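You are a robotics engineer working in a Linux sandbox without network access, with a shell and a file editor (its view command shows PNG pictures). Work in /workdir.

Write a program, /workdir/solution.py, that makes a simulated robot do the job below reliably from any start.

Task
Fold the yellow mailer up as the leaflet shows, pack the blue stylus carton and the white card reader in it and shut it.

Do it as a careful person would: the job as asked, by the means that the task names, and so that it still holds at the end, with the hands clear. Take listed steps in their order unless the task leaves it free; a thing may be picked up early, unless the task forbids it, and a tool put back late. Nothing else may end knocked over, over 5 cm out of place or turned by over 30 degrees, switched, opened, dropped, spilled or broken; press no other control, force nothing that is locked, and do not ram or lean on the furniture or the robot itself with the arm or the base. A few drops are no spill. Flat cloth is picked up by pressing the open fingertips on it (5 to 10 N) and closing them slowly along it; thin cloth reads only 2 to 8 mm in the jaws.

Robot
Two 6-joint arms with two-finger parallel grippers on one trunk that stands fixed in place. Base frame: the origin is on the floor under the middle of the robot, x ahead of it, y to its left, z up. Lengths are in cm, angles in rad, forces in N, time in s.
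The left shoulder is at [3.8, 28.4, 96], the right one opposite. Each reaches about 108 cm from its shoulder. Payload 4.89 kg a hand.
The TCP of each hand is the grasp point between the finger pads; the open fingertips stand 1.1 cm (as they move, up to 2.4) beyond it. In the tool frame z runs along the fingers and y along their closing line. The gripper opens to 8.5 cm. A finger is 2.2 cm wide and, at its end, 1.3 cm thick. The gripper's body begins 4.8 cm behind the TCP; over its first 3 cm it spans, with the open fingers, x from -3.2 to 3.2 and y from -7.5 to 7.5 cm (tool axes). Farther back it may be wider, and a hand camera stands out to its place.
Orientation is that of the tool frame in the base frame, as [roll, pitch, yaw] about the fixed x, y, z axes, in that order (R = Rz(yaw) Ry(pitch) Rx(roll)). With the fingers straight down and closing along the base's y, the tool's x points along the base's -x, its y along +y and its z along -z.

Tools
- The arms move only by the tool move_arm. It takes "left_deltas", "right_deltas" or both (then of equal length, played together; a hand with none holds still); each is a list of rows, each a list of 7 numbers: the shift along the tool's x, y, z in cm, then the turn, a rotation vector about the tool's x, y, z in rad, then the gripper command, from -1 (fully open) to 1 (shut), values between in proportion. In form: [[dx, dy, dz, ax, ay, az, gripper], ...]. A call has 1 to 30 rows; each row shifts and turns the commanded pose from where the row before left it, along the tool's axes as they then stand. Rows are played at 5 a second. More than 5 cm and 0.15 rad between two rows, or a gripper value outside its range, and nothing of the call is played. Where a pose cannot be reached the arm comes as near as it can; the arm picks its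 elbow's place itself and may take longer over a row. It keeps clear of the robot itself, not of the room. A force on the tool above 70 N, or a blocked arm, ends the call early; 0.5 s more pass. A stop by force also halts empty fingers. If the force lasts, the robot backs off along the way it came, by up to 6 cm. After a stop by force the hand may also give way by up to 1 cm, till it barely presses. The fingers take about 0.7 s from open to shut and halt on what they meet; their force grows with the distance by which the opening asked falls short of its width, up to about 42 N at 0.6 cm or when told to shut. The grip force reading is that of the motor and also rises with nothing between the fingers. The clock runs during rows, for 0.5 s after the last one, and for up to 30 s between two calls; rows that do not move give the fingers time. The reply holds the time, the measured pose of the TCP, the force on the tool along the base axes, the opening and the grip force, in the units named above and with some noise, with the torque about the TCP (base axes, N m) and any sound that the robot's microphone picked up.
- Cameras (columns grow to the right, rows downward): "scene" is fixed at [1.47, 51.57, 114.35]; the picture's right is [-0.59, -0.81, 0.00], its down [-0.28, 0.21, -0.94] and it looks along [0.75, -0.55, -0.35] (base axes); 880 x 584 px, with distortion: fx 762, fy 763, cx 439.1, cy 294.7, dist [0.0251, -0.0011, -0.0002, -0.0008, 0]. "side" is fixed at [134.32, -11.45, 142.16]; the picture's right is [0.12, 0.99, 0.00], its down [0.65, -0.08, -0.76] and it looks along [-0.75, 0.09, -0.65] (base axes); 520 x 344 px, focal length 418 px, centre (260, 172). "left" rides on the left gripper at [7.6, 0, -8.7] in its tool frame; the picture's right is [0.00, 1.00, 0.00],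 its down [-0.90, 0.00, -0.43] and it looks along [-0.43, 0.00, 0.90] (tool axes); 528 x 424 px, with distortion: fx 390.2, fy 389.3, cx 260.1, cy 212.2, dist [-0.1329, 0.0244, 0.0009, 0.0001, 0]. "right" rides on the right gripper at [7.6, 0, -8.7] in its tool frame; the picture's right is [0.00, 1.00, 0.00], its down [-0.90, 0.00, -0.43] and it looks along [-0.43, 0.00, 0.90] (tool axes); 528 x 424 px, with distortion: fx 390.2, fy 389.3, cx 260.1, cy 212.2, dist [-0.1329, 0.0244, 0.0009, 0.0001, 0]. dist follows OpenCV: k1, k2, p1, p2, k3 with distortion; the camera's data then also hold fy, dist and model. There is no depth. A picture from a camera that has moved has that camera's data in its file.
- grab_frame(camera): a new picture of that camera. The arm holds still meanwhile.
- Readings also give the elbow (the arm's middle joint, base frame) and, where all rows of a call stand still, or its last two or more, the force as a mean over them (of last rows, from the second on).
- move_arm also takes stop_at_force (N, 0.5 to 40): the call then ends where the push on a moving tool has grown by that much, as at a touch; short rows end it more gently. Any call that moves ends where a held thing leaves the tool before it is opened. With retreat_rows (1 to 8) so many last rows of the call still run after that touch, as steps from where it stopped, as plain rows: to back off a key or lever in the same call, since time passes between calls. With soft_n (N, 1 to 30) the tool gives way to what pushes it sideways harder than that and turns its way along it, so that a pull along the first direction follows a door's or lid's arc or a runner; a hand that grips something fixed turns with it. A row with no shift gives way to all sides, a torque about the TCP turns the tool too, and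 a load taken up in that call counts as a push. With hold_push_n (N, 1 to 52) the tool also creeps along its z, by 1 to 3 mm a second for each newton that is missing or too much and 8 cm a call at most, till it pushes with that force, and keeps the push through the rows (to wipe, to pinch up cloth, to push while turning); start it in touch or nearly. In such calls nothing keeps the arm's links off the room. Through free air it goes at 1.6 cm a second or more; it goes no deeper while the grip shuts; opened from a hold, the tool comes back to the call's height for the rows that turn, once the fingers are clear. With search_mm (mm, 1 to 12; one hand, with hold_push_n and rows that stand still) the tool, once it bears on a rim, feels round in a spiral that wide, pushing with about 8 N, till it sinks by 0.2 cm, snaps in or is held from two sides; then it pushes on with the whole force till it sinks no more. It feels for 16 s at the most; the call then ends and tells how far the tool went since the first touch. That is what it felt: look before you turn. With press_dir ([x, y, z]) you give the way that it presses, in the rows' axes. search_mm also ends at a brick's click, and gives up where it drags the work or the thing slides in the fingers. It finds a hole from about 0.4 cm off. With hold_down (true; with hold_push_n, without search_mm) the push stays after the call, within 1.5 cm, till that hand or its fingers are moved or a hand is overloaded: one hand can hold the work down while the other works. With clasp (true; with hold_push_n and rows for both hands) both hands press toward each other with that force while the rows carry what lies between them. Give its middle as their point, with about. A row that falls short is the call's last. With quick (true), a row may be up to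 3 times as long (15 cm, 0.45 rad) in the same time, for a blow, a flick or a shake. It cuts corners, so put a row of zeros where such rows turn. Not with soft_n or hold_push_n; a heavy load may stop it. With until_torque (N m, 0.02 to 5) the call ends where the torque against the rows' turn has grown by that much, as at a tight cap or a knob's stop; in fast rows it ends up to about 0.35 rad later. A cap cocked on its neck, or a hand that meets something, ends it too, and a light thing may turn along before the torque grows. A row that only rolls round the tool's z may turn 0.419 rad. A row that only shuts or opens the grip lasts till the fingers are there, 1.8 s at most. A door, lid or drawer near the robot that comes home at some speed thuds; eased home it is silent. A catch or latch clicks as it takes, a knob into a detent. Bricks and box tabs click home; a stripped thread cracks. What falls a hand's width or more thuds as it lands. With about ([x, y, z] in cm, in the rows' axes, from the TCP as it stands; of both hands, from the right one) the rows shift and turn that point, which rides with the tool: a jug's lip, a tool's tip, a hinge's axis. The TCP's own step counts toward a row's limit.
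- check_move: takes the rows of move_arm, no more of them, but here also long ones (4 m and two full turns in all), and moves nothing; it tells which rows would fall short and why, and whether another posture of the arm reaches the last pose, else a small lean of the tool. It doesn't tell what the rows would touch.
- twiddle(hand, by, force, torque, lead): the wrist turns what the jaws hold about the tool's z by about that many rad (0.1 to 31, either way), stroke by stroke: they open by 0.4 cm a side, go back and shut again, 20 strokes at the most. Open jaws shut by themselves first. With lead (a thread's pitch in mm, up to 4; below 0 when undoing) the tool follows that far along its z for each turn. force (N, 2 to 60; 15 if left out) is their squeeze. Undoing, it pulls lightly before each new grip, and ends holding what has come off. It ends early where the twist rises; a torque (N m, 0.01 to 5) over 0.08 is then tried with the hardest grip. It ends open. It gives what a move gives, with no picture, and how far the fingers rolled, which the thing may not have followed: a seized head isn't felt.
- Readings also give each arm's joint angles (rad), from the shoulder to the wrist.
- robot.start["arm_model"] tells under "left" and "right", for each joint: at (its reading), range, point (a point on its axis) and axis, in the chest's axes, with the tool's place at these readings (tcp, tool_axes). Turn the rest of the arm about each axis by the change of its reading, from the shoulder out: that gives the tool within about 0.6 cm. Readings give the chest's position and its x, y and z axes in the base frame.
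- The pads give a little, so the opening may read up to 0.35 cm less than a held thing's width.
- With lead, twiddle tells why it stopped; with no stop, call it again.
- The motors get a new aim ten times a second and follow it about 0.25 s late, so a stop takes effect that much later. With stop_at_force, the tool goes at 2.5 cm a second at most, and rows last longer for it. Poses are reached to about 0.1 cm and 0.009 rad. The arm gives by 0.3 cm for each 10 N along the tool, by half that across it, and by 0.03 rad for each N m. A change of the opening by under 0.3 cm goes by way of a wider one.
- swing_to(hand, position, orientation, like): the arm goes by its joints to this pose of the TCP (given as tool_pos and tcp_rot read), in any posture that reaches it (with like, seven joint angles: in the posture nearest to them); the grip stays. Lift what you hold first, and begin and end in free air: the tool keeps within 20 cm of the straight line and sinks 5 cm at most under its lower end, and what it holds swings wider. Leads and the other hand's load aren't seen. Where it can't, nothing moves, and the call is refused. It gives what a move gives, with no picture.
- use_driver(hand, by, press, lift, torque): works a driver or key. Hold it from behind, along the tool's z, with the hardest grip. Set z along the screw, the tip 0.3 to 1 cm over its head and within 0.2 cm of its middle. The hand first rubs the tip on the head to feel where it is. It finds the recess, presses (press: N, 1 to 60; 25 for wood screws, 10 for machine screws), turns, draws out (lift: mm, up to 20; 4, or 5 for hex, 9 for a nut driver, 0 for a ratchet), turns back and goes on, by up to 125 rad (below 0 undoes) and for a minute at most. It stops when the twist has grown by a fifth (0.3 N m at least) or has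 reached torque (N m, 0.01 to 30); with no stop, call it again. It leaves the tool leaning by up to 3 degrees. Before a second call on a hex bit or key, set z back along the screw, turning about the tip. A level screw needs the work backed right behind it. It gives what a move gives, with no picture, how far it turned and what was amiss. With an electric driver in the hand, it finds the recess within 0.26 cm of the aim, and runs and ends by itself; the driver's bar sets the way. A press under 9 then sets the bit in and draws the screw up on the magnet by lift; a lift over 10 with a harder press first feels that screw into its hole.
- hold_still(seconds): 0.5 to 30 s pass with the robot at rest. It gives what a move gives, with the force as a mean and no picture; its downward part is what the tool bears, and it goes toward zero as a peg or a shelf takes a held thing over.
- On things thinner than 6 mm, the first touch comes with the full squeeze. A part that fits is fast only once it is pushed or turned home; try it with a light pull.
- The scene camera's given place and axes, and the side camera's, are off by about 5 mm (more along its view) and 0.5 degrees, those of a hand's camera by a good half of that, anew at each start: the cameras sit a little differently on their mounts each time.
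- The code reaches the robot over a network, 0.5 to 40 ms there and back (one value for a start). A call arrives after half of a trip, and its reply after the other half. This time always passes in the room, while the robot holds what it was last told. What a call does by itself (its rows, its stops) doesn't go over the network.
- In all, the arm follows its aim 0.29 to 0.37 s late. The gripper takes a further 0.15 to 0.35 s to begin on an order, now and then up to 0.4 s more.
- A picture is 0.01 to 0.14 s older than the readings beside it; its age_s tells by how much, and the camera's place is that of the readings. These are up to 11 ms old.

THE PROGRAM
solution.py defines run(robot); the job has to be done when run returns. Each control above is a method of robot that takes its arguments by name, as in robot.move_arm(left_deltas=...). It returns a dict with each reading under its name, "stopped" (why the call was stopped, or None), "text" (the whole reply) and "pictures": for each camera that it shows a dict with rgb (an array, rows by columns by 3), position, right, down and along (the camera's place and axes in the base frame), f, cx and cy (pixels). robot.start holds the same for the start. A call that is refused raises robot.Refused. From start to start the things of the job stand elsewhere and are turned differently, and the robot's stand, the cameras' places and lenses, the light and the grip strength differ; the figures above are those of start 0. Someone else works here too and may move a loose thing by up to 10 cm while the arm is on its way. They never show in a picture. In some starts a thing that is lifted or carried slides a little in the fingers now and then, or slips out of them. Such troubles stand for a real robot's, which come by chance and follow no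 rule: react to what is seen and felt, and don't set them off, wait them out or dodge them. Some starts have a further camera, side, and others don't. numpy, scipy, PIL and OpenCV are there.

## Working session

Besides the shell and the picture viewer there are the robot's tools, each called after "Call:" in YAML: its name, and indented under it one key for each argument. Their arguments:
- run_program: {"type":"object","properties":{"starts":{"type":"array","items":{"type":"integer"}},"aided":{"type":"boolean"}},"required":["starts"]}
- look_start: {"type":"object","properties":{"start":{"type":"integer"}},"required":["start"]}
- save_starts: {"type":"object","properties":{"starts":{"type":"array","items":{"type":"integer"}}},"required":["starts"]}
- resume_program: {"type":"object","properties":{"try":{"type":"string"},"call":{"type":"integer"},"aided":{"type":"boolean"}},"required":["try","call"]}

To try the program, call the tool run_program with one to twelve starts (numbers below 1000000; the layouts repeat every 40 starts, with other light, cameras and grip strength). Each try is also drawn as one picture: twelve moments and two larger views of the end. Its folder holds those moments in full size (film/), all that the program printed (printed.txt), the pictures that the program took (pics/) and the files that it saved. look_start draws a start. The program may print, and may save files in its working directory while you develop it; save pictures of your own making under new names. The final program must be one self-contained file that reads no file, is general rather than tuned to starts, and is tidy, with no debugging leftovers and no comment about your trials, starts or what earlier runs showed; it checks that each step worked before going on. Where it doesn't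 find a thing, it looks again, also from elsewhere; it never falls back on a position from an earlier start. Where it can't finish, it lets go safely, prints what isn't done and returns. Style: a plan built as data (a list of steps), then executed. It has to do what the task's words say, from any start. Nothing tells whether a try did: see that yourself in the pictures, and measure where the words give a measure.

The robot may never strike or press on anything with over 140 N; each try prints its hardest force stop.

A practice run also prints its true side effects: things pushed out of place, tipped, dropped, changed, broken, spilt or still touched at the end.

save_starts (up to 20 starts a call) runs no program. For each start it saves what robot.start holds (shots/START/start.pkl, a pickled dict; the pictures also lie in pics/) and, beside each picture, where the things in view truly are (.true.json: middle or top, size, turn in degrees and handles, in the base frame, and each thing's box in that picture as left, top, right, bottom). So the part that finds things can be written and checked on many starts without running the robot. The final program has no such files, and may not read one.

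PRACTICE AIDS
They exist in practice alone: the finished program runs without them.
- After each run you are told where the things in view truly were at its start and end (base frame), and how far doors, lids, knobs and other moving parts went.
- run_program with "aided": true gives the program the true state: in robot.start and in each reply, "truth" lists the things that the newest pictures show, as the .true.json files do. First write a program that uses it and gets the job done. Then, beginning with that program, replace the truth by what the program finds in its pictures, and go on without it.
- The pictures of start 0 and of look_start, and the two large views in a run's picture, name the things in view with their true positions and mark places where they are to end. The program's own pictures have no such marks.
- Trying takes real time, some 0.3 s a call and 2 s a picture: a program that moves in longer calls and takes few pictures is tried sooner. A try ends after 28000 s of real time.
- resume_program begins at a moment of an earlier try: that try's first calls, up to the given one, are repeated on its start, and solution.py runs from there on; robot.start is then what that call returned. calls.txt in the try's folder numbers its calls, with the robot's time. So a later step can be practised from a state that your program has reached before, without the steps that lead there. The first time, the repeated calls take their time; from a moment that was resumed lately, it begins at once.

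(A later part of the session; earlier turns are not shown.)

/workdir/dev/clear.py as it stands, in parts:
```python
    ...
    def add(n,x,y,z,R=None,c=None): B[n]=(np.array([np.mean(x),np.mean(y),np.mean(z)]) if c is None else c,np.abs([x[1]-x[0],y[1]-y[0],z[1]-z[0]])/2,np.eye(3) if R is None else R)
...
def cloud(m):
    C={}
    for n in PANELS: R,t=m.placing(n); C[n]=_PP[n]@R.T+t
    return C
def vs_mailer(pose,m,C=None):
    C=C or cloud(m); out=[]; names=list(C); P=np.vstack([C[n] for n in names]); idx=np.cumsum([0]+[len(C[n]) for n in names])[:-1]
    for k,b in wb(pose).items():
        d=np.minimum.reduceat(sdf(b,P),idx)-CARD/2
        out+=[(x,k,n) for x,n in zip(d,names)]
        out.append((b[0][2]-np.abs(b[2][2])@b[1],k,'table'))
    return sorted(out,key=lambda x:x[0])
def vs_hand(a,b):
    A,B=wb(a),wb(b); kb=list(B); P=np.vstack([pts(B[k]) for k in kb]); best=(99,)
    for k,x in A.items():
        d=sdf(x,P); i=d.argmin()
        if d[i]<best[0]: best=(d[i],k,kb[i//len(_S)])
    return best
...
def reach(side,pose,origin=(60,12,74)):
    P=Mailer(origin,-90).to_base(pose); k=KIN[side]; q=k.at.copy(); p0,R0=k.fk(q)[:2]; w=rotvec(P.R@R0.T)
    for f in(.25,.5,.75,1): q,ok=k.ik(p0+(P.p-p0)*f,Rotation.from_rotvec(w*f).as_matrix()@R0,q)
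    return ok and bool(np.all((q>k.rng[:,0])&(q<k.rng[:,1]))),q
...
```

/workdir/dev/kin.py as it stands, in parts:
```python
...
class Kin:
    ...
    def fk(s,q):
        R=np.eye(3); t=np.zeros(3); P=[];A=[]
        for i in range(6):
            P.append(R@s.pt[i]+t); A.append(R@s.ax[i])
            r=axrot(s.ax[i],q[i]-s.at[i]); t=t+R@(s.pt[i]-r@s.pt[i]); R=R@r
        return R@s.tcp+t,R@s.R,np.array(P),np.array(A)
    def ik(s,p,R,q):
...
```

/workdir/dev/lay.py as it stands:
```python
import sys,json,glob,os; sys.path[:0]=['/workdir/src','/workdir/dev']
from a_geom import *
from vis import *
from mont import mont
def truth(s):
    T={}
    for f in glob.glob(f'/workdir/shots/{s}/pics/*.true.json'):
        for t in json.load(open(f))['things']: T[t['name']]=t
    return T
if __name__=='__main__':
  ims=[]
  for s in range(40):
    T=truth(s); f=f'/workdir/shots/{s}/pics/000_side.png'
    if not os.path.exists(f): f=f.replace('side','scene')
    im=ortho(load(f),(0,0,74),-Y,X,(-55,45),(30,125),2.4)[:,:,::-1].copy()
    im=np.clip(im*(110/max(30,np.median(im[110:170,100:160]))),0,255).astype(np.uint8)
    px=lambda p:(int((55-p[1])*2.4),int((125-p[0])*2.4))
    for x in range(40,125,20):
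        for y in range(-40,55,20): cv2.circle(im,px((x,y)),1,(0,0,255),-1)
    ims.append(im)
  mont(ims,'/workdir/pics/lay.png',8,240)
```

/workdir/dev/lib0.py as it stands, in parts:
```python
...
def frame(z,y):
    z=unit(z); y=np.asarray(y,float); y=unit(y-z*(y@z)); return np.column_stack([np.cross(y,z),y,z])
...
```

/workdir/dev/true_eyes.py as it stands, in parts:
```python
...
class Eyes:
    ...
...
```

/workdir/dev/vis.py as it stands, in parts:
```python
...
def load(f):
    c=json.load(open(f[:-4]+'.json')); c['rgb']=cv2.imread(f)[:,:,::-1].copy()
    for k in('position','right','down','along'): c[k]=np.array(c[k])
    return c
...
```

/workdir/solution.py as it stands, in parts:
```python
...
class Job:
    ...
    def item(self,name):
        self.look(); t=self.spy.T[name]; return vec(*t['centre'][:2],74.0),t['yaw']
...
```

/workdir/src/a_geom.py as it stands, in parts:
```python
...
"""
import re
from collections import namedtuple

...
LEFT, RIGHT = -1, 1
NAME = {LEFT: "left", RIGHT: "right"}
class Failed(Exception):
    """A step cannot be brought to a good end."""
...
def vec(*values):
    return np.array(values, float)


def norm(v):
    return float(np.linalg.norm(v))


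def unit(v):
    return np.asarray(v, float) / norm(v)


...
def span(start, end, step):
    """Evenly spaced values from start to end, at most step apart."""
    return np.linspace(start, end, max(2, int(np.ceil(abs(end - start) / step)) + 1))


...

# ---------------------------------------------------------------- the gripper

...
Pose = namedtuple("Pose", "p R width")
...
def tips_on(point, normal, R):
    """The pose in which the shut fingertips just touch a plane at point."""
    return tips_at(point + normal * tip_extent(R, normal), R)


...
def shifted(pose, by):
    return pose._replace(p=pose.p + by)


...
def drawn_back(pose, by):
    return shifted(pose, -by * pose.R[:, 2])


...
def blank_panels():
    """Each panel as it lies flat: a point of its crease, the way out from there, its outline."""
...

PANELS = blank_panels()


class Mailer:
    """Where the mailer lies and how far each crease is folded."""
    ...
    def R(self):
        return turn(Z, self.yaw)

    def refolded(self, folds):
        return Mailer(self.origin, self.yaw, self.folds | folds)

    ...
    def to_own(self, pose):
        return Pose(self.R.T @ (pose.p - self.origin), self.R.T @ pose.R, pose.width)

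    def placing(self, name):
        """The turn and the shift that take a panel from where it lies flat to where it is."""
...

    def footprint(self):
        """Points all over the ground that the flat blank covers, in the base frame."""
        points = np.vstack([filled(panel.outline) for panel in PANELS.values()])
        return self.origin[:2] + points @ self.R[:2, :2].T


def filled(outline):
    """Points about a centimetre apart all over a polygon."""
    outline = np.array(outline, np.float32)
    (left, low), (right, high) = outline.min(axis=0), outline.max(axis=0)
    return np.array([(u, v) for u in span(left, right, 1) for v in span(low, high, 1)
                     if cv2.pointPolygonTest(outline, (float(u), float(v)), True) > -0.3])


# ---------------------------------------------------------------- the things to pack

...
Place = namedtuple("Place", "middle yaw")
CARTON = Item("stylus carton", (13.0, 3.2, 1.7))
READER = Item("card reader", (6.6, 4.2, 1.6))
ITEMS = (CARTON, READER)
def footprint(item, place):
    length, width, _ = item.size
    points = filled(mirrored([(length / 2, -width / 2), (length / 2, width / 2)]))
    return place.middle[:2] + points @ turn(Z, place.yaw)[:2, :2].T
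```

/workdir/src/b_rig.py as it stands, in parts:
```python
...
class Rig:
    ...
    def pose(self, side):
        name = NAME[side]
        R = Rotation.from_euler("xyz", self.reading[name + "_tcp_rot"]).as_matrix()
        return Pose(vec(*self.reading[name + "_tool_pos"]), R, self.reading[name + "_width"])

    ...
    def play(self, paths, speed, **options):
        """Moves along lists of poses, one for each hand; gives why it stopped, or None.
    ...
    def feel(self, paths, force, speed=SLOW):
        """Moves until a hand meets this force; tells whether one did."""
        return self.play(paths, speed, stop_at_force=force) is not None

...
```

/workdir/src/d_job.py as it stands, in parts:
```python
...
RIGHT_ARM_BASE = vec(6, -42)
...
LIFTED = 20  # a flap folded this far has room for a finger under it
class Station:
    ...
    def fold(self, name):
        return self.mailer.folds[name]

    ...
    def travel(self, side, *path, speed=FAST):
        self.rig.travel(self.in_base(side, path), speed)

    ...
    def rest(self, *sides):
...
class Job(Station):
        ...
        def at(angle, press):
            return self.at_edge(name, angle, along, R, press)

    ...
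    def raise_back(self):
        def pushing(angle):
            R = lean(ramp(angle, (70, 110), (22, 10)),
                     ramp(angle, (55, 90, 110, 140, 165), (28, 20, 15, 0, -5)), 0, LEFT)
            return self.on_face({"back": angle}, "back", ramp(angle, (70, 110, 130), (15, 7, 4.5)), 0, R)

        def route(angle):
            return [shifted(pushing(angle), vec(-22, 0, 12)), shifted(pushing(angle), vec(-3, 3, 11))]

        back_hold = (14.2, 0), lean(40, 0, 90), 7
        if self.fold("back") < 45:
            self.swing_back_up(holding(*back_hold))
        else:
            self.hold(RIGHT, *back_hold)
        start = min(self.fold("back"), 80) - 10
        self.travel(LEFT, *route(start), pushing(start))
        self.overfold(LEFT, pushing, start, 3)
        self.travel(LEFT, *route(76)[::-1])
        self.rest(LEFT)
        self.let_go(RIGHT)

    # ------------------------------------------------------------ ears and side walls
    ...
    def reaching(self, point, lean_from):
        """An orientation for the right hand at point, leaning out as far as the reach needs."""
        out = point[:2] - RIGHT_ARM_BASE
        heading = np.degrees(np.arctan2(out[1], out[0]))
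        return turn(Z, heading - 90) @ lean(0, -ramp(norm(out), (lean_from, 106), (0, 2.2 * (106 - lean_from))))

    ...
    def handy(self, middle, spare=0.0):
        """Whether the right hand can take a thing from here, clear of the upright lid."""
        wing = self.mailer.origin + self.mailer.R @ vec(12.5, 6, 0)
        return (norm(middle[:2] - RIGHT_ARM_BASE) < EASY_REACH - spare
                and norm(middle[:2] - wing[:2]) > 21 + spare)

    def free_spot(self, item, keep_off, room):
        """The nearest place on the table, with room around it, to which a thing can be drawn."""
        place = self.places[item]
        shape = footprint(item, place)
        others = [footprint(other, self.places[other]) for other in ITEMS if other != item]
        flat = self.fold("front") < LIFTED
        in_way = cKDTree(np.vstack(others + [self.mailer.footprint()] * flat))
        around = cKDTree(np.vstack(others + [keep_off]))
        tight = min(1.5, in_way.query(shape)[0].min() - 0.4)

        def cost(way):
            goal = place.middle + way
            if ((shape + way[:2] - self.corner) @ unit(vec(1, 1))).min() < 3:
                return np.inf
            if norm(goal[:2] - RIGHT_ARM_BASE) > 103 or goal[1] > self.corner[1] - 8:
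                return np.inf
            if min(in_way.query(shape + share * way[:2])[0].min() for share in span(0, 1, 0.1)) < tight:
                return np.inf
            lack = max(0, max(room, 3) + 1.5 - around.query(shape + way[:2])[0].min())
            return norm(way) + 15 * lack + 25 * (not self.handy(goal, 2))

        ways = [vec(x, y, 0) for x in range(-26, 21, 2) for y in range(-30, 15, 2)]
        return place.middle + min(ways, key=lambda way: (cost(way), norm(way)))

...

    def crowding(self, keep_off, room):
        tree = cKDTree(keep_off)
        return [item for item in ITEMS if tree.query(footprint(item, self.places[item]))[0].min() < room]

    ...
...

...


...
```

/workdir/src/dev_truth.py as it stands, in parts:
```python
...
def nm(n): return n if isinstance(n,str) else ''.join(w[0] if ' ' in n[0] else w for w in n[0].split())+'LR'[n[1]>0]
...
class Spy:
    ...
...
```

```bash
            self.look(LEFT, RIGHT)

    def bench_is_clear(self):
        return not self.crowding(self.mailer.footprint(), 3.5)

    def pick_up(self, item, across, back, grip):
        """Takes a thing from the table, with the fingertips grip above it."""
        place = self.find(item)
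        if not self.handy(place.middle):
            self.draw_aside(item, self.mailer.origin[None, :2], 18)
            place = self.places[item]
        width = item.size[0 if across else 1]
        R = turn(Z, wrap(place.yaw + 90 * across, 180) - 90) @ lean(0, back)
        pose = opened(tips_at(place.middle + (grip - item.size[2]) * Z, R, width), min(OPEN, width + 3))
        self.rig.travel({RIGHT: [shifted(pose, 12 * Z), shifted(pose, 3.5 * Z)]})
        if self.rig.feel({RIGHT: [pose]}, 6):
            raise Failed(f"the {item.name} has moved")
        self.rig.play({RIGHT: [opened(pose, 0)] * 6}, SLOW)
        self.rig.adopt(RIGHT)
        self.rig.travel({RIGHT: [shifted(self.rig.aim[RIGHT], 4 * Z)]}, BRISK)
        self.check_grip(item, width)
        return width

    def check_grip(self, item, width):
        if abs(self.rig.pose(RIGHT).width - width + 0.1) > 0.5:
            raise Failed(f"the {item.name} is not in the fingers")

    def put_in(self, item, width, v, R, height):
        """Carries a thing over the tray and lets it go with the fingertips at this height."""
        self.look(LEFT)
        goal = opened(tips_at((0, v, CARD + height), R, width), 0)
        self.travel(RIGHT, shifted(goal, vec(22, -4, 9)), shifted(goal, vec(0, -2, 9)), speed=3)
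        self.check_grip(item, width)
        self.eyes.in_hand(item, [self.eyes.view(side) for side in NAME])
        self.travel(RIGHT, shifted(goal, vec(0, -0.5, 6.5)), speed=BRISK)
        self.rig.feel(self.in_base(RIGHT, [shifted(goal, 1.2 * Z), goal, goal]), 5)
        loose = opened(self.aim(RIGHT), width + 0.6)
        self.stroke(RIGHT, [loose] * 4)
        self.travel(RIGHT, shifted(loose, vec(0, -0.3, 7)), shifted(loose, vec(0, -3, 12)), speed=BRISK)
        self.places[item] = Place(self.mailer.origin + self.mailer.R @ vec(0, v, CARD + item.size[2]),
                                  self.mailer.yaw)

    def inspect(self, item):
        self.travel(RIGHT, viewing(vec(0, -0.5, 2), lean(0, 12), 36))
        self.places[item] = self.eyes.find(item, [self.eyes.view(RIGHT)], self.mailer, self.places[item])

    def pack_carton(self):
        def pushing(v, height):
            return tips_at((0, v + 1.05, height), lean(0, -17), 5)

        self.put_in(CARTON, self.pick_up(CARTON, False, 0, 0.8), -0.8, lean(0, 0, 90), 1.6)
        self.inspect(CARTON)
        self.travel(RIGHT, pushing(-1, 12), pushing(1.8, 6), pushing(1.8, 1), speed=BRISK)
        self.stroke(RIGHT, [pushing(0.3, 1)] * 2, 0.4)
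        self.travel(RIGHT, pushing(1, 1), pushing(-1, 12), speed=BRISK)
        self.inspect(CARTON)

    def pack_reader(self):
        self.put_in(READER, self.pick_up(READER, True, -17, 0.7), 2.5, lean(0, -17), 0.8)
        self.inspect(READER)

    def packed(self, item):
        u, v, z = self.mailer.R.T @ (self.places[item].middle - self.mailer.origin)
        return abs(u) < 3 and abs(v) < 4 and z < 2.6

    # ------------------------------------------------------------ the lid

    def astride_lid(self, side, u, height, behind, width, out):
        """Fingers astride the upright lid from the side, the rear one this far behind it."""
        point, normal = self.mailer.spot("lid", height, side * u)
        R = self.mailer.placing("lid")[0] @ turn(X, -90) @ lean(out, 0, 90, side)
        return tips_at(point + normal * (behind - width / 2), R, width)

    def fold_tuck(self, side):
        def pushing(angle):
            return self.on_face({"tuck": angle}, "tuck", 3.4, 1.5 * side,
                                lean(10, ramp(angle, (80, 130), (0, -12)), 90, side))

        start = min(self.fold("tuck") - 22, 30)
        self.travel(side, shifted(pushing(start), vec(14 * side, 0, 6)), shifted(pushing(start), 4 * Z),
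                    pushing(start))
        self.stroke(side, [pushing(a) for a in (*span(start, 138, 8), 138)])
        self.stroke(side, [pushing(a) for a in span(138, 48, 15)] + [shifted(pushing(48), 3 * Z)], BRISK)
        self.travel(side, shifted(pushing(48), vec(14 * side, 0, 4)))

    def fold_wing(self, side):
        """Turns a wing in with a fingertip, then squeezes it toward the lid to set the crease."""
        name = ("wing", side)

        def pushing(angle):
            return self.on_face({name: angle}, name, 3.4, 5.0, lean(45, 0, 90, side))

        def astride(u, behind, width):
            return self.astride_lid(side, u, 3.7, behind, width, 48)

        start = self.fold(name) - 20
        self.travel(side, shifted(pushing(start), vec(9 * side, 0, 9)), shifted(pushing(start), 4 * side * X),
                    pushing(start))
        self.stroke(side, [pushing(a) for a in span(start, 130, 8)])
        self.stroke(side, [shifted(pushing(130), 6 * side * X), astride(12.5, 0.9, 4)], BRISK)
        self.stroke(side, [astride(5.2, 0.9, 4)])
        self.stroke(side, [astride(5.2, 0, 1.3)] * 5 + [astride(5.2, 0, 6.2)] * 3, 0.35)
        self.travel(side, astride(5.2, 0.8, 7), astride(15, 0.8, 7), speed=BRISK)
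        self.travel(side, shifted(astride(17, 0.8, 7), 6 * Z))

    def fold_tuck_and_wing(self, side):
        def astride(u, width):
            return self.astride_lid(-side, u, 1.9, (width - CARD) / 2, width, 70)

        self.travel(-side, shifted(astride(20, 4), 8 * Z), astride(15, 4))
        self.travel(-side, astride(6.5, 4), speed=BRISK)
        self.stroke(-side, [astride(6.5, 0)] * 5)
        self.confirm_hold(-side)
        if self.fold("tuck") < 58:
            self.fold_tuck(side)
        if self.fold(("wing", side)) < 78:
            self.fold_wing(side)
        self.rest(side)
        self.stroke(-side, [astride(6.5, 4)] * 4)
        self.travel(-side, astride(16, 4), shifted(astride(18, 4), 4 * Z), speed=BRISK)

    def steady(self, side):
        """Holds the tray down by the outer rim of a side wall, clear of the lid."""
        pose = tips_at((9.4 * side, -0.3, 5.95), lean(17, 0, 90, side), 6.5)
        self.travel(side, shifted(pose, vec(6 * side, 0, 8)), shifted(pose, 2 * Z))
        self.land(side, pose, 30)
        self.confirm_hold(side)

    def unsteady(self, side):
        self.rig.adopt(side)
        self.travel(side, shifted(self.aim(side), vec(side, 0, 3)), shifted(self.aim(side), vec(6 * side, 0, 8)),
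                    speed=BRISK)

    def fold_last_wing(self, side):
        self.steady(-side)
        self.fold_wing(side)
        self.rest(side)
        self.unsteady(-side)

    def shut(self, side):
        """One finger brings the lid down while the other guides the tuck flap in."""
        def closing(tilt):
            wall = ramp(tilt, (0, 20), (self.fold("back"), 90))
            mailer = self.mailer.refolded({"back": wall, "lid": tilt + 90 - wall,
                                           "tuck": ramp(tilt, (43, 57), (56, 112))})
            lid, tuck = mailer.spot("lid", 7.4, 1.5 * side)[0], mailer.spot("tuck", 2.9, 1.5 * side)[0]
            back = np.clip(np.degrees(np.arctan2(tuck[2] - lid[2], lid[1] - tuck[1])), -30, 10)
            width = min(8, norm(lid - tuck) + ramp(tilt, (32, 44, 67, 76), (3, 0, 0, 2.5)))
            return tips_at(lid + vec(0, -cos(back), sin(back)) * width / 2, lean(0, back, 90, side), width)

        self.steady(-side)
        start = min(self.fold("lid") + self.fold("back") - 100, 30)
        path = [closing(tilt) for tilt in (*span(start, 42, 5), *span(44, 58, 1.5), *span(60, 90, 3))]
        self.travel(side, shifted(path[0], vec(12 * side, 0, 7)), shifted(path[0], 6 * Z), path[0])
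        self.stroke(side, path, 0.5)
        self.stroke(side, [shifted(path[-1], -depth * Z) for depth in (0.3, 0.3, 0.7, 0.7, 0.7, -1)], 0.3)
        self.travel(side, shifted(path[-1], 8 * Z), speed=BRISK)
        self.rest(side)
        self.unsteady(-side)

    # ------------------------------------------------------------ after a mishap

    def withdraw(self):
        """Lets go and draws both hands back along their fingers."""
        for side in NAME:
            self.rig.adopt(side)
            pose = opened(self.rig.aim[side], min(OPEN, self.rig.pose(side).width + 1.5))
            if pose.p[2] < self.bench.origin[2] + 26:
                self.rig.play({side: [pose] * 4 + [drawn_back(pose, 9)]}, BRISK)


def side_wall(side):
    return ("outer", side), ("top", side), ("inner", side)


def ears(side):
    return ("front ear", side), ("back ear", side)


# ---------------------------------------------------------------- the plan

# A step is done when the creases under "least" are folded that far and its check, if any, holds.
# "bends" names the other creases that it may change.
Step = namedtuple("Step", "title action least bends check", defaults=({}, (), None))
WALLS = ("front", "back")
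TRIES = 4

PLAN = [
    Step("lay the blank square", Job.lay_square, check=Job.lies_square),
    Step("clear room around it", Job.clear_bench, check=Job.bench_is_clear),
    Step("take its measure", Job.calibrate, check=lambda job: job.eyes.calibrated),
    Step("raise the front wall", Job.raise_front, {"front": 81}, (ears(LEFT)[0], ears(RIGHT)[0])),
    Step("raise the back wall", Job.raise_back, {"back": 80}, ("lid", "tuck", ears(LEFT)[1], ears(RIGHT)[1])),
    Step("turn the right ears in", lambda job: job.turn_ears(RIGHT), dict.fromkeys(ears(RIGHT), 72), WALLS),
    Step("turn the left ears in", lambda job: job.turn_ears(LEFT), dict.fromkeys(ears(LEFT), 72), WALLS),
    Step("roll the left wall over its ears", lambda job: job.roll_first_side(LEFT),
         dict(zip(side_wall(LEFT), (80, 70, 70))), WALLS),
    Step("roll the right wall over its ears", lambda job: job.roll_second_side(RIGHT),
         dict(zip(side_wall(RIGHT), (80, 70, 70)))),
    Step("pack the stylus carton", Job.pack_carton, check=lambda job: job.packed(CARTON)),
    Step("pack the card reader", Job.pack_reader, check=lambda job: job.packed(READER)),
    Step("fold the tuck flap and the left wing", lambda job: job.fold_tuck_and_wing(LEFT),
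         {"tuck": 58, ("wing", LEFT): 78}),
    Step("fold the right wing", lambda job: job.fold_last_wing(RIGHT), {("wing", RIGHT): 78}),
    Step("shut the lid", lambda job: job.shut(RIGHT), {"lid": 84}, ("tuck",)),
]


def is_done(job, step):
    return (all(job.fold(name) >= angle for name, angle in step.least.items())
            and (step.check is None or step.check(job)))


def carry_out(job, step):
    """Does a step, looks at the outcome, and tries again until it is right."""
    job.working = (*step.least, *step.bends)
    for _ in range(TRIES):
        if is_done(job, step):
            return
        try:
            step.action(job)
        except Failed as mishap:
            print(f"{step.title}: {mishap}")
            job.withdraw()
        job.look(LEFT, RIGHT)
    if not is_done(job, step):
        raise Failed(f"still not right after {TRIES} tries")


def run(robot):
    job, todo = Job(robot), list(PLAN)
    try:
        job.survey()
        while todo:
            carry_out(job, todo[0])
            todo.pop(0)
        print("The mailer is folded, packed and shut.")
    except (Failed, robot.Refused) as mishap:
        print(f"Stopped: {mishap}. Not done: {'; '.join(step.title for step in todo)}.")
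E
cat > dev/true_eyes.py <<'E'


# ---- DEV: eyes from the truth
class Eyes:
    def __init__(s,rig): s.rig=rig; s.spy=rig.robot; s.calibrated=False; s.z=74.0
    def view(s,side):
        s.rig.picture(side); return dict(n=s.spy.n,side=side,hands=[[*s.rig.pose(k).p,*s.rig.pose(k).R.ravel(),s.rig.pose(k).width] for k in NAME])
    def place(s,item):
        t=s.spy.T.get('blue stylus carton' if item==CARTON else 'white card reader'); return Place(vec(*t['centre'][:2],t['foot_top_z'][1]),t['yaw'])
    def fresh(s):
        s.spy.grab_frame(camera='scene')
    def survey(s,views):
        s.fresh(); s.spy.log('survey',views); m=s.spy.mailer()
        c=min(CORNERS,key=lambda c:norm(np.subtract(c[0],m.origin[:2])))[1]
        return vec(*c),m,{i:s.place(i) for i in ITEMS}
    def calibrate(s,views,mailer):
        s.calibrated=True; print('   table',mailer.origin[2]); s.spy.log('calibrate',views,mailer); return s.spy.mailer()
    def refit(s,views,mailer,working):
        s.spy.log('refit',views,mailer,working); s.spy.show(''); return s.spy.mailer(mailer)
    def find(s,item,views,mailer,near):
        s.spy.log('find',views,mailer,(),item); p=s.place(item); print('   ',item.name,p.middle,p.yaw,'own',mailer.R.T@(p.middle-mailer.origin),wrap(p.yaw-mailer.yaw,180)); return p
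    def in_hand(s,item,views):
        s.spy.log('hand',views,None,(),item); p=s.place(item); h=s.rig.pose(RIGHT); print('    in hand',h.R.T@(p.middle-h.p))
E
cat > src/dev_truth.py <<'E'


import pickle
np.set_printoptions(precision=2,suppress=True,linewidth=170)
TN={'front wall':'front','back wall':'back','lid':'lid','tuck flap':'tuck'}
for _s in NAME:
    for _a,_b in(('front ear',)*2,('back ear',)*2,('outer wall','outer'),('wall top','top'),('inner wall','inner'),('lid wing','wing')): TN[NAME[_s]+' '+_a]=(_b,_s)
def nm(n): return n if isinstance(n,str) else ''.join(w[0] if ' ' in n[0] else w for w in n[0].split())+'LR'[n[1]>0]
def true_mailer(T,old=None):
    t=T['yellow mailer']
    m=Mailer([*t['centre'][:2],74.0],t['yaw'],(old.folds if old else {})|{v:T[k]['now'] for k,v in TN.items() if k in T})
    return m
class Spy:
    def __init__(s,robot):
        s.r=robot; s.start=robot.start; s.Refused=robot.Refused; s.T={}; s.fresh=set(); s.n=0; s.last={}; s.at=(0,)*5; s.L=[]; s.t=0; s.take(robot.start)
    def take(s,rep):
        if rep.get('truth'):
            s.fresh=set()
            for t in rep['truth']:
                k=t['name'].replace('yellow mailer ',''); s.T[k]=t; s.fresh.add(k)
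        s.t=rep.get('t',s.t)
        for l in rep.get('text','').split('\n'):
            if l and not l.startswith(('left_','right_','t:','chest','truth','taken')) and 'joints allow' not in l and 'as much as was asked' not in l and 'left the tool' not in l: print('   !',s.n,l[:130].replace('out of reach, approached as far as the arm can','OOR'))
        return rep
    def __getattr__(s,k):
        f=getattr(s.r,k)
        def g(**kw):
            s.n+=1; return s.take(f(**kw))
        return g
    def mailer(s,old=None): return true_mailer(s.T,old)
    def log(s,kind,views,mailer=None,working=(),item=None,**kw):
        s.L.append(dict(kind=kind,views=views,before=mailer and (list(mailer.origin),mailer.yaw,dict(mailer.folds)),working=tuple(working),item=item and item.name,T=dict(s.T),fresh=set(s.fresh),n=s.n,t=s.t,**kw))
        pickle.dump(s.L,open('log.pkl','wb'))
    def show(s,tag=''):
        t=s.T['yellow mailer']; here=(*t['centre'],t['yaw'],t['tilt']); moved=max(np.abs(np.subtract(here,s.at))/(.25,.25,.15,1.5,1.5))>1
        if moved: s.at=here
        txt=' '.join(f"{nm(v)}={s.T[k]['now']:.0f}" for k,v in TN.items() if k in s.T and abs(s.T[k]['now']-s.last.get(k,0))>1.5 and not s.last.update({k:s.T[k]['now']}))
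        if txt or moved or tag: print(f'#{s.n} t{s.t:.0f}',tag,txt,*(('@',*here) if moved else ()))
_run=run
def run(robot): _run(Spy(robot))
E
cat > dev/corners.py <<'E'
import sys; sys.path[:0]=['/workdir/src','/workdir/dev']
from lay import *
from scipy import ndimage
out=[]; ims=[]
for s in range(40):
    T=truth(s); best=None; M=[]
    for cam in('side','scene'):
        f=f'/workdir/shots/{s}/pics/000_{cam}.png'
        if not os.path.exists(f): continue
        im=cv2.GaussianBlur(ortho(load(f),(0,0,74),-Y,X,(-55,45),(25,125),3).astype(np.float32),(0,0),1)
        xs=125-np.arange(300)/3; ys=55-np.arange(300)/3; XX,YY=np.meshgrid(xs,ys,indexing='ij')
        ch=np.log((im[...,0]+3)/(im[...,2]+3)); L=im.mean(2)
        yel=(im[...,1]-im[...,2])/(im[...,1]+im[...,2]+1)>.42
        ref=(XX>85)&(XX<100)&(YY>-10)&(YY<5)&(L>15)
        tab=(np.abs(ch-np.median(ch[ref]))<.13)&(L>.55*np.median(L[ref]))
        tab=ndimage.binary_opening(tab,iterations=1); lab,n=ndimage.label(tab|ndimage.binary_dilation(yel&(L>40),iterations=3)); tab&=lab==np.bincount(lab[ref&tab]).argmax()
        k=tab&(XX<70)
        M.append((np.percentile((XX+YY)[k],.3),np.percentile((XX-YY)[k],.3)))
    a,b=M[0]; out.append((T['yellow mailer']['centre'][:2],(round((a+b)/2,1),round((a-b)/2,1)))); print(s,np.round([((a+b)/2,(a-b)/2) for a,b in M],1).tolist(),end=' | ' if s%3<2 else '\n')
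open('/workdir/dev/corner_data.py','w').write('CORNERS='+repr([(tuple(a),tuple(map(float,b))) for a,b in out])+'\n')
E
python3 dev/corners.py
```

```text
0 [[30.2, 17.5], [35.0, 13.7]] | 1 [[38.7, 16.0], [39.7, 16.0]] | 2 [[34.5, 13.5], [35.5, 12.5]]
3 [[38.0, 16.3], [40.7, 16.3]] | 4 [[57.3, 9.7], [59.0, 8.3]] | 5 [[39.3, 15.7], [28.8, 11.8]]
6 [[37.8, 17.8], [37.8, 16.5]] | 7 [[35.3, 13.0], [36.3, 11.7]] | 8 [[46.3, 16.7], [45.8, 17.2]]
9 [[39.7, 16.0], [39.0, 16.0]] | 10 [[38.7, 9.3], [38.8, 8.8]] | 11 [[34.7, 13.7], [36.0, 12.3]]
12 [[45.3, 15.3], [38.5, 8.8]] | Traceback (most recent call last):
  File "/workdir/dev/corners.py", line 16, in <module>
    tab=ndimage.binary_opening(tab,iterations=1); lab,n=ndimage.label(tab|ndimage.binary_dilation(yel&(L>40),iterations=3)); tab&=lab==np.bincount(lab[ref&tab]).argmax()
                                                                                                                                       ~~~~~~~~~~~~~~~~~~~~~~~~~~~~~~~~^^
ValueError: attempt to get argmax of an empty sequence
```

```bash
cd /workdir && cat > dev/corner_data.py <<'E'
CORNERS=[((67.2,19.0),(38.3,15.4)),((64.1,-1.9),(35.8,12.5)),((67.2,7.2),(35,13.3)),((75.1,10.2),(39.2,16.2)),((67.5,3.9),(41.2,9.2)),((73.3,-.1),(38.3,9.2)),((63.9,6.0),(41,12.5))]
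E
cat > dev/mk.sh <<'E'
#!/bin/bash
# mk.sh aided | dev | final
cd /workdir
case $1 in
 aided) cat src/a_geom.py src/b_rig.py dev/corner_data.py dev/true_eyes.py src/d_job.py src/dev_truth.py "${@:2}" > solution.py;;
 dev) cat src/a_geom.py src/b_rig.py src/c_eyes.py src/d_job.py src/dev_truth.py dev/watch.py "${@:2}" > solution.py;;
 final) cat src/a_geom.py src/b_rig.py src/c_eyes.py src/d_job.py > solution.py;;
esac
python3 -c "import ast;ast.parse(open('solution.py').read())"
E
cat > dev/fake.py <<'E'
"""offline smoke test: kinematic robot, scripted folds; reports reach and clearance of free moves"""
import sys,inspect,pickle; sys.path[:0]=['/workdir/src','/workdir/dev']
import clear as C
from lay import truth
exec(''.join(open('/workdir/src/'+f).read() for f in('a_geom.py','b_rig.py','d_job.py')))
S=int(sys.argv[1]); CORNER=vec(*map(float,sys.argv[2:4])); VERB=len(sys.argv)>4
T=truth(S); t=T['yellow mailer']
class W:
    m=Mailer([*t['centre'][:2],74],t['yaw']); places={i:Place(vec(*T[n]['centre'][:2],74+i.size[2]),T[n]['yaw']) for i,n in((CARTON,'blue stylus carton'),(READER,'white card reader'))}
def stack(): return {f.function:f.frame.f_locals for f in inspect.stack(0)}
class Fake:
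    Refused=KeyError
    def __init__(s):
        s.start=pickle.load(open(f'/workdir/shots/{S}/start.pkl','rb')); s.P={k:Pose(vec(*s.start[NAME[k]+'_tool_pos']),Rotation.from_euler('xyz',s.start[NAME[k]+'_tcp_rot']).as_matrix(),8.5) for k in NAME}
        s.K={k:C.Kin(s.start['arm_model'][NAME[k]]) for k in NAME}; s.q={k:s.K[k].at.copy() for k in NAME}; s.t=0; s.calls=0; s.said=set()
    def say(s,key,*a):
        if key not in s.said: s.said.add(key); print('     ',*key,*a)
    def move_arm(s,**kw):
        st=stack(); fn=[f for f in st if hasattr(Job,f) and f not in('travel','stroke','ease','look','rest')][:1]+[f for f in('rest','ease','stroke') if f in st][:1]; fn='/'.join(fn); s.calls+=1; stopped=None
        ln=[f.lineno for f in inspect.stack(0) if f.function==fn.split('/')[0]][:1]
        rows={k:kw[NAME[k]+'_deltas'] for k in NAME if NAME[k]+'_deltas' in kw}; n=len(next(iter(rows.values()))); assert 1<=n<=30
        cl=C.cloud(W.m) if VERB else None
        for i in range(n):
            d=0
            for k in rows:
                r=np.array(rows[k][i]); assert norm(r[:3])<=5 and norm(r[3:6])<=.15,(fn,r); p=s.P[k]; d=max(d,norm(r[:3]))
                s.P[k]=p=Pose(p.p+p.R@r[:3],p.R@Rotation.from_rotvec(r[3:6]).as_matrix(),(1-r[6])*4.25)
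                q,ok=s.K[k].ik(p.p,p.R,s.q[k]); s.q[k]=q
                if not ok or np.any(q<s.K[k].rng[:,0]) or np.any(q>s.K[k].rng[:,1]): s.say((fn,k,'REACH'),ok,q,p.p)
                J=s.K[k].fk(q)[2]
                if J[3:,2].min()<74+7: s.say((fn,k,'LOW'),J[3:])
                if VERB and 'travel' in st and i%2 and d>1e-3:
                    v=C.vs_mailer(W.m.to_own(p),W.m,cl)[0]
                    if v[0]<-.05: s.say((fn,*ln,k,'hits',C.nm(v[2])),v[1],round(v[0],1))
            if VERB and i%2 and norm(s.P[1].p-s.P[-1].p)<30:
                v=C.vs_hand(s.P[1],s.P[-1])
                if v[0]<1.5: s.say((fn,*ln,'hands'),v)
            s.t+=max(.2,d/2.5 if 'stop_at_force' in kw else 0)
            if 'stop_at_force' in kw and any(f in st for f in('slide','calibrate','draw_aside')) and 'ease' not in st:
                top=75.65 if 'draw_aside' in st else 74.28
                if min(s.P[k].p[2]-2.41 for k in rows)<top: stopped='force'; break
        s.t+=.5
        rep={'stopped':stopped,'text':'heard: click' if 'lock' in st else ''}
        for k in NAME:
            w=s.P[k].width
            if k==RIGHT and ('pick_up' in st or 'put_in' in st): w=max(w,3.1 if 'pack_carton' in st else 6.5)
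            rep|={NAME[k]+'_tool_pos':s.P[k].p,NAME[k]+'_tcp_rot':Rotation.from_matrix(s.P[k].R).as_euler('xyz'),NAME[k]+'_width':w,NAME[k]+'_ft_force':[0,0,0]}
        return rep
def after(name,effect):
    f=getattr(Job,name)
    def g(s,*a): r=f(s,*a); effect(s,*a); return r
    setattr(Job,name,g)
def F(d): W.m=W.m.refolded(d)
def slid(s,poses): W.m=poses[9]; print('   slid',W.m.origin,W.m.yaw)
after('slide',slid)
after('overfold',lambda s,side,*a:F({'front':86,('front ear',1):-30,('front ear',-1):-30} if side==RIGHT else {'back':84,('back ear',1):-20,('back ear',-1):-20}))
after('turn_ear',lambda s,n:F({n:82})); after('roll',lambda s,side:F(dict(zip(side_wall(side),(90,88,92)))))
after('fold_tuck',lambda s,side:F({'tuck':70})); after('fold_wing',lambda s,side:F({('wing',side):87})); after('shut',lambda s,side:F({'lid':90,'back':90,'tuck':90}))
class Eyes:
    def __init__(s,rig): s.calibrated=False; s.n=0; s.rig=rig
    def view(s,side): s.n+=1
    def survey(s,v): return CORNER,W.m,dict(W.places)
    def calibrate(s,v,m): s.calibrated=True; return W.m
    def refit(s,v,m,*a):
        st=stack()
        if 'pry' in st: F({st['pry']['name']:31})
        elif 'swing_back_up' in st and 'hold' not in st: F({'back':66,'tuck':35})
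        if 'carry_out' in st and len([f for f in st if hasattr(Job,f)])==1: print(st['carry_out']['step'].title,f't={s.rig.robot.t:.0f} calls={s.rig.robot.calls} pics={s.n}')
        return W.m
    def find(s,item,v,m,near):
        if 'draw_aside' in stack(): print('   ',item.name,near.middle)
        return near
    def in_hand(s,*a): pass
run(Fake())
E
time python3 dev/fake.py 7 35.8 12.5 v
```

```text
   slid [56.48  7.66 74.  ] -51.0
   slid [54.4  11.99 74.  ] -86.1
lay the blank square t=31 calls=11 pics=8
take its measure t=65 calls=23 pics=18
      pry/stroke 548 hands (np.float64(1.4729060399927807), 'box', 'cam')
raise the front wall t=118 calls=44 pics=22
raise the back wall t=220 calls=80 pics=27
turn the right ears in t=266 calls=97 pics=30
turn the left ears in t=313 calls=114 pics=33
roll the left wall over its ears t=394 calls=142 pics=38
roll the right wall over its ears t=457 calls=165 pics=42
    stylus carton [100.8  -3.8  75.7]
    stylus carton [96.8  4.2 75.7]
      pick_up 1 REACH False [ 0.34  1.52 -0.36  1.32  1.6   0.52] [90.86  1.29 91.85]
      put_in 1 REACH False [ 0.34  1.64 -0.36  1.28  1.57  1.04] [94.26  3.4  81.47]
      put_in 856 1 hits tuck outer- -0.5
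      put_in 859 1 hits tuck outer- -0.8
      put_in/stroke 1 REACH True [ 0.66  2.16 -1.46  0.7   1.57 -0.98] [53.6  11.93 78.15]
      put_in 863 1 hits lid outer- -0.3
      put_in 863 1 hits tuck outer- -0.9
      inspect 1 REACH True [ 0.69  1.93 -1.41  0.49  1.57 -0.82] [50.64 11.76 91.04]
      pack_carton 1 REACH True [ 0.65  1.7  -1.17  0.4   1.49  0.58] [51.43 11.78 99.36]
      pack_carton 877 1 hits tuck box -0.2
      pack_carton/stroke 1 REACH True [ 0.7   2.29 -1.57  0.96  1.74  0.61] [56.25 12.11 76.94]
      rest 1 REACH True [ 0.64  1.65 -1.1   0.37  1.46  0.56] [ 51.13  11.76 100.75]
pack the stylus carton t=510 calls=187 pics=52
      find 1 REACH True [ 0.44  1.77 -1.82  0.14  1.49 -0.44] [ 48.52  -4.95 104.72]
pack the card reader t=538 calls=199 pics=59
      fold_tuck_and_wing 1 REACH True [ 0.42  1.82 -1.93  0.15  1.36 -0.58] [ 46.64  -3.94 103.93]
      fold_tuck_and_wing/stroke 1 REACH True [ 0.16  2.55 -1.8   0.91  0.35 -1.29] [61.02  3.64 82.55]
      fold_wing 927 -1 hits wingL link+ -0.5
fold the tuck flap and the left wing t=584 calls=217 pics=62
      fold_wing 1 REACH True [ 0.42  1.81 -1.89  0.16  1.39 -0.61] [ 47.61  -3.92 104.08]
      fold_wing/stroke 1 REACH True [ 0.2   2.27 -1.71  0.68  0.79 -1.39] [64.28  0.61 86.23]
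      fold_wing 927 1 hits wingR link- -0.5
      fold_last_wing/rest 1 REACH True [ 0.08  2.2  -1.86  0.26  0.73 -1.55] [59.34 -5.94 90.88]
fold the right wing t=616 calls=231 pics=65
      shut 1 REACH True [ 0.48  1.78 -1.79  0.14  1.47 -0.59] [ 47.27  -2.86 103.93]
      shut/stroke 1 REACH True [ 0.58  1.84 -1.12  0.57  1.49 -1.07] [58.73 10.78 88.92]
      shut/rest 1 REACH True [ 0.81  2.25 -1.83  0.82  1.91 -0.9 ] [48.78 10.1  88.25]
shut the lid t=649 calls=243 pics=68
The mailer is folded, packed and shut.
real	0m46.243s
user	0m43.332s
sys	0m0.148s
```

```bash
cd /workdir && python3 - <<'E'
s=open('src/d_job.py').read()
old=s[s.index("        others = [footprint(other"):s.index("        ways = [vec(x, y, 0)")]
new='''        other = next(footprint(other, self.places[other]) for other in ITEMS if other != item)
        flat = self.fold("front") < LIFTED
        in_way = cKDTree(np.vstack([other] + [self.mailer.footprint()] * flat))
        neighbours = ((cKDTree(other), 5), (cKDTree(keep_off), room + 1.5))
        tight = min(1.5, in_way.query(shape)[0].min() - 0.4)

        def cost(way):
            goal = place.middle + way
            if ((shape + way[:2] - self.corner) @ unit(vec(1, 1))).min() < 3:
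                return np.inf
            if norm(goal[:2] - RIGHT_ARM_BASE) > 103 or goal[1] > self.corner[1] - 8:
                return np.inf
            if min(in_way.query(shape + share * way[:2])[0].min() for share in span(0, 1, 0.1)) < tight:
                return np.inf
            lack = sum(max(0, gap - tree.query(shape + way[:2])[0].min()) for tree, gap in neighbours)
            return norm(way) + 10 * lack + 25 * (not self.handy(goal, 2))

'''
s=s.replace(old,new).replace("self.mailer.origin[None, :2], 18)","self.mailer.origin[None, :2], 16)").replace("shifted(goal, vec(0, -2, 9)), speed=3","shifted(goal, vec(0, -3, 9)), speed=3")
s=s.replace('''        wing = self.mailer.origin + self.mailer.R @ vec(12.5, 6, 0)''','''        wing = self.bench.origin + self.bench.R @ vec(12.5, 6, 0)''')
open('src/d_job.py','w').write(s)
E
for a in "7 35.8 12.5" "3 38.3 15.4" "34 35 13.3" "29 39.2 16.2" "38 41.2 9.2" "10 38.3 9.2"; do echo == $a; python3 dev/fake.py $a | grep -v "^\(turn\|roll\|raise\|fold\|take\)" | cut -c1-120; done
```

```text
== 7 35.8 12.5
   slid [56.48  7.66 74.  ] -51.0
   slid [54.4  11.99 74.  ] -86.1
lay the blank square t=31 calls=11 pics=8
    stylus carton [100.8  -3.8  75.7]
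    stylus carton [82.8 -5.8 75.7]
pack the stylus carton t=513 calls=187 pics=52
pack the card reader t=541 calls=199 pics=59
shut the lid t=652 calls=243 pics=68
The mailer is folded, packed and shut.
== 3 38.3 15.4
   slid [60.38 20.34 74.  ] -148.0
   slid [56.91 15.99 74.  ] -95.80000000000001
   slid [56.81 15.46 74.  ] -90.58
lay the blank square t=45 calls=16 pics=10
    stylus carton [94.3  2.3 75.7]
    stylus carton [94.3  4.3 75.7]
      pick_up 1 REACH False [0.34 1.27 0.14 1.51 1.58 0.33] [89.87  2.03 91.9 ]
      put_in 1 REACH False [0.35 1.39 0.14 1.53 1.57 0.56] [91.47  3.58 81.54]
pack the stylus carton t=521 calls=192 pics=54
    card reader [89.8 -6.5 75.6]
    card reader [85.8 -8.5 75.6]
pack the card reader t=558 calls=210 pics=63
shut the lid t=670 calls=254 pics=72
The mailer is folded, packed and shut.
== 34 35 13.3
   slid [65.67 12.69 74.  ] 90.0
   slid [62.65  8.12 74.  ] 31.500000000000007
   slid [56.78  7.95 74.  ] -26.999999999999986
   slid [53.54 12.64 74.  ] -83.69999999999999
   slid [53.5  13.23 74.  ] -89.37
lay the blank square t=77 calls=26 pics=14
    stylus carton [ 94.5 -10.9  75.7]
    stylus carton [ 88.5 -16.9  75.7]
pack the stylus carton t=553 calls=202 pics=58
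pack the card reader t=582 calls=214 pics=65
shut the lid t=693 calls=258 pics=74
The mailer is folded, packed and shut.
== 29 39.2 16.2
   slid [65.59 10.25 74.  ] 8.0
   slid [59.18 12.38 74.  ] -50.49999999999999
   slid [57.72 15.79 74.  ] -86.04999999999998
lay the blank square t=45 calls=16 pics=10
    stylus carton [95.3 -6.  75.7]
    stylus carton [ 89.3 -20.   75.7]
pack the stylus carton t=523 calls=192 pics=54
pack the card reader t=551 calls=204 pics=61
shut the lid t=662 calls=248 pics=70
The mailer is folded, packed and shut.
== 38 41.2 9.2
   slid [62.41  4.53 74.  ] -40.0
   slid [59.78  8.67 74.  ] -85.0
   slid [59.71  9.15 74.  ] -89.5
lay the blank square t=43 calls=16 pics=10
    card reader [92.1  6.1 75.6]
    card reader [ 80.1 -19.9  75.6]
clear room around it t=63 calls=24 pics=16
    stylus carton [ 94.4 -10.2  75.7]
    stylus carton [ 90.4 -22.2  75.7]
pack the stylus carton t=539 calls=200 pics=60
pack the card reader t=567 calls=212 pics=67
shut the lid t=679 calls=256 pics=76
The mailer is folded, packed and shut.
== 10 38.3 9.2
   slid [61.15  3.59 74.  ] -30.0
   slid [56.97  8.53 74.  ] -84.0
   slid [56.81  9.13 74.  ] -89.4
lay the blank square t=46 calls=16 pics=10
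    stylus carton [105.4  -9.2  75.7]
    stylus carton [ 87.4 -13.2  75.7]
pack the stylus carton t=525 calls=192 pics=54
pack the card reader t=554 calls=204 pics=61
shut the lid t=665 calls=248 pics=70
The mailer is folded, packed and shut.
```

```bash
cd /workdir && python3 - <<'E'
s=open('src/d_job.py').read()
old=s[s.index("    def free_spot("):s.index("    def crowding(")]
new='''    def way_aside(self, item, keep_off, room):
        """Shifts that take a thing, round what is in its way, to a free and handy place."""
        middle, shape = self.places[item].middle, footprint(item, self.places[item])
        other = cKDTree(next(footprint(other, self.places[other]) for other in ITEMS if other != item))
        mailer, keep_off = cKDTree(self.mailer.footprint()), cKDTree(keep_off)

        def gaps(shift):
            """To the other thing, the mailer, the table's edge and the limit of reach."""
            moved = shape + shift
            return vec(other.query(moved)[0].min(), mailer.query(moved)[0].min(),
                       ((moved - self.corner) @ unit(vec(1, 1))).min() - 1.5,
                       105 - norm(middle[:2] + shift - RIGHT_ARM_BASE))

        def drawback(shift):
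            lack = (max(0, 5 - other.query(shape + shift)[0].min())
                    + max(0, room + 1.5 - keep_off.query(shape + shift)[0].min())
                    + max(0, middle[1] + shift[1] - self.corner[1] + 8))
            return 10 * lack + 40 * (not self.handy(middle[:2] + shift, 2))

        least = np.minimum(2, gaps((0, 0)) - 0.2)
        frontier, ways = [(0.0, [(0, 0)])], {}
        while frontier and frontier[0][0] < 45:
            length, way = heapq.heappop(frontier)
            if way[-1] not in ways and (gaps(way[-1]) >= least).all():
                ways[way[-1]] = length + drawback(way[-1]), way
                for step in itertools.product((-2, 0, 2), repeat=2):
                    heapq.heappush(frontier, (length + norm(step), way + [tuple(np.add(way[-1], step))]))
        return [vec(*shift, 0) for shift in min(ways.values())[1]]

    def draw_aside(self, item, keep_off, room):
        """Draws a thing over the table under a fingertip."""
        top = self.places[item].middle
        way = self.way_aside(item, keep_off, room)
        farthest = max((top + shift for shift in way), key=lambda point: norm(point[:2] - RIGHT_ARM_BASE))
        touch = tips_on(top, Z, self.reaching(farthest, 88))
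        self.rig.travel({RIGHT: [drawn_back(touch, 10), shifted(touch, 2.5 * Z)]})
        if not self.rig.feel({RIGHT: [shifted(touch, -1.0 * Z)]}, 3):
            raise Failed(f"the {item.name} has moved")
        pressed = touch._replace(p=vec(*touch.p[:2], self.rig.pose(RIGHT).p[2] - 0.2))
        self.rig.play({RIGHT: [shifted(pressed, shift) for shift in way[:1] + way + way[-1:]]}, 1.0)
        self.rig.travel({RIGHT: [shifted(touch, way[-1] + height * Z) for height in (2, 12)]})
        self.places[item] = self.places[item]._replace(middle=top + way[-1])
        self.find(item)

'''
s=s.replace(old,new)
s=s.replace('''            self.rest(LEFT)
            self.draw_aside(''','''            self.rest(LEFT)
            self.find(item)
            self.draw_aside(''')
s=s.replace('''        place = self.find(item)
        if not self.handy(place.middle):
            self.draw_aside(item, self.mailer.origin[None, :2], 16)
            place = self.places[item]
''','''        if not self.handy(self.find(item).middle):
            self.draw_aside(item, self.mailer.footprint(), 6)
        place = self.places[item]
        if not self.handy(place.middle, -2):
            raise Failed(f"the {item.name} is out of reach")
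''')
open('src/d_job.py','w').write(s)
s=open('src/a_geom.py').read()
s=s.replace("import re\n","import heapq\nimport itertools\nimport re\n")
old=s[s.index("    def footprint(self):"):s.index("def filled(")]
s=s.replace(old,'''    def footprint(self):
        """Points all over the ground under the mailer, in the base frame."""
        points = []
        for name in PANELS:
            R, t = self.placing(name)
            points.append(PANEL_POINTS[name] @ R[:, :2].T + t)
        return (self.origin + np.vstack(points) @ self.R.T)[:, :2]


''')
f=s[s.index("def filled("):s.index("# ---------------------------------------------------------------- the things")]
s=s.replace(f,'')
s=s.replace("# ---------------------------------------------------------------- the gripper",f+"# ---------------------------------------------------------------- the gripper")
s=s.replace("PANELS = blank_panels()\n","PANELS = blank_panels()\nPANEL_POINTS = {name: filled(panel.outline) for name, panel in PANELS.items()}\n")
open('src/a_geom.py','w').write(s)
E
for a in "7 35.8 12.5" "3 38.3 15.4" "38 41.2 9.2"; do echo == $a; python3 dev/fake.py $a | grep -v "^\(turn\|roll\|raise\|fold\|take\)" | cut -c1-120; done; dev/mk.sh aided
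```

```text
== 7 35.8 12.5
   slid [56.48  7.66 74.  ] -51.0
   slid [54.4  11.99 74.  ] -86.1
lay the blank square t=31 calls=11 pics=8
    stylus carton [82.8 -5.8 75.7]
pack the stylus carton t=511 calls=186 pics=51
pack the card reader t=540 calls=198 pics=58
shut the lid t=651 calls=242 pics=67
The mailer is folded, packed and shut.
== 3 38.3 15.4
   slid [60.38 20.34 74.  ] -148.0
   slid [56.91 15.99 74.  ] -95.80000000000001
   slid [56.81 15.46 74.  ] -90.58
lay the blank square t=45 calls=16 pics=10
    stylus carton [ 90.3 -21.7  75.7]
pack the stylus carton t=527 calls=192 pics=53
    card reader [85.8 -8.5 75.6]
pack the card reader t=563 calls=209 pics=61
shut the lid t=675 calls=253 pics=70
The mailer is folded, packed and shut.
== 38 41.2 9.2
   slid [62.41  4.53 74.  ] -40.0
   slid [59.78  8.67 74.  ] -85.0
   slid [59.71  9.15 74.  ] -89.5
lay the blank square t=43 calls=16 pics=10
    card reader [ 82.1 -19.9  75.6]
clear room around it t=63 calls=24 pics=16
    stylus carton [ 90.4 -24.2  75.7]
pack the stylus carton t=540 calls=199 pics=59
pack the card reader t=568 calls=211 pics=66
shut the lid t=680 calls=255 pics=75
The mailer is folded, packed and shut.
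```

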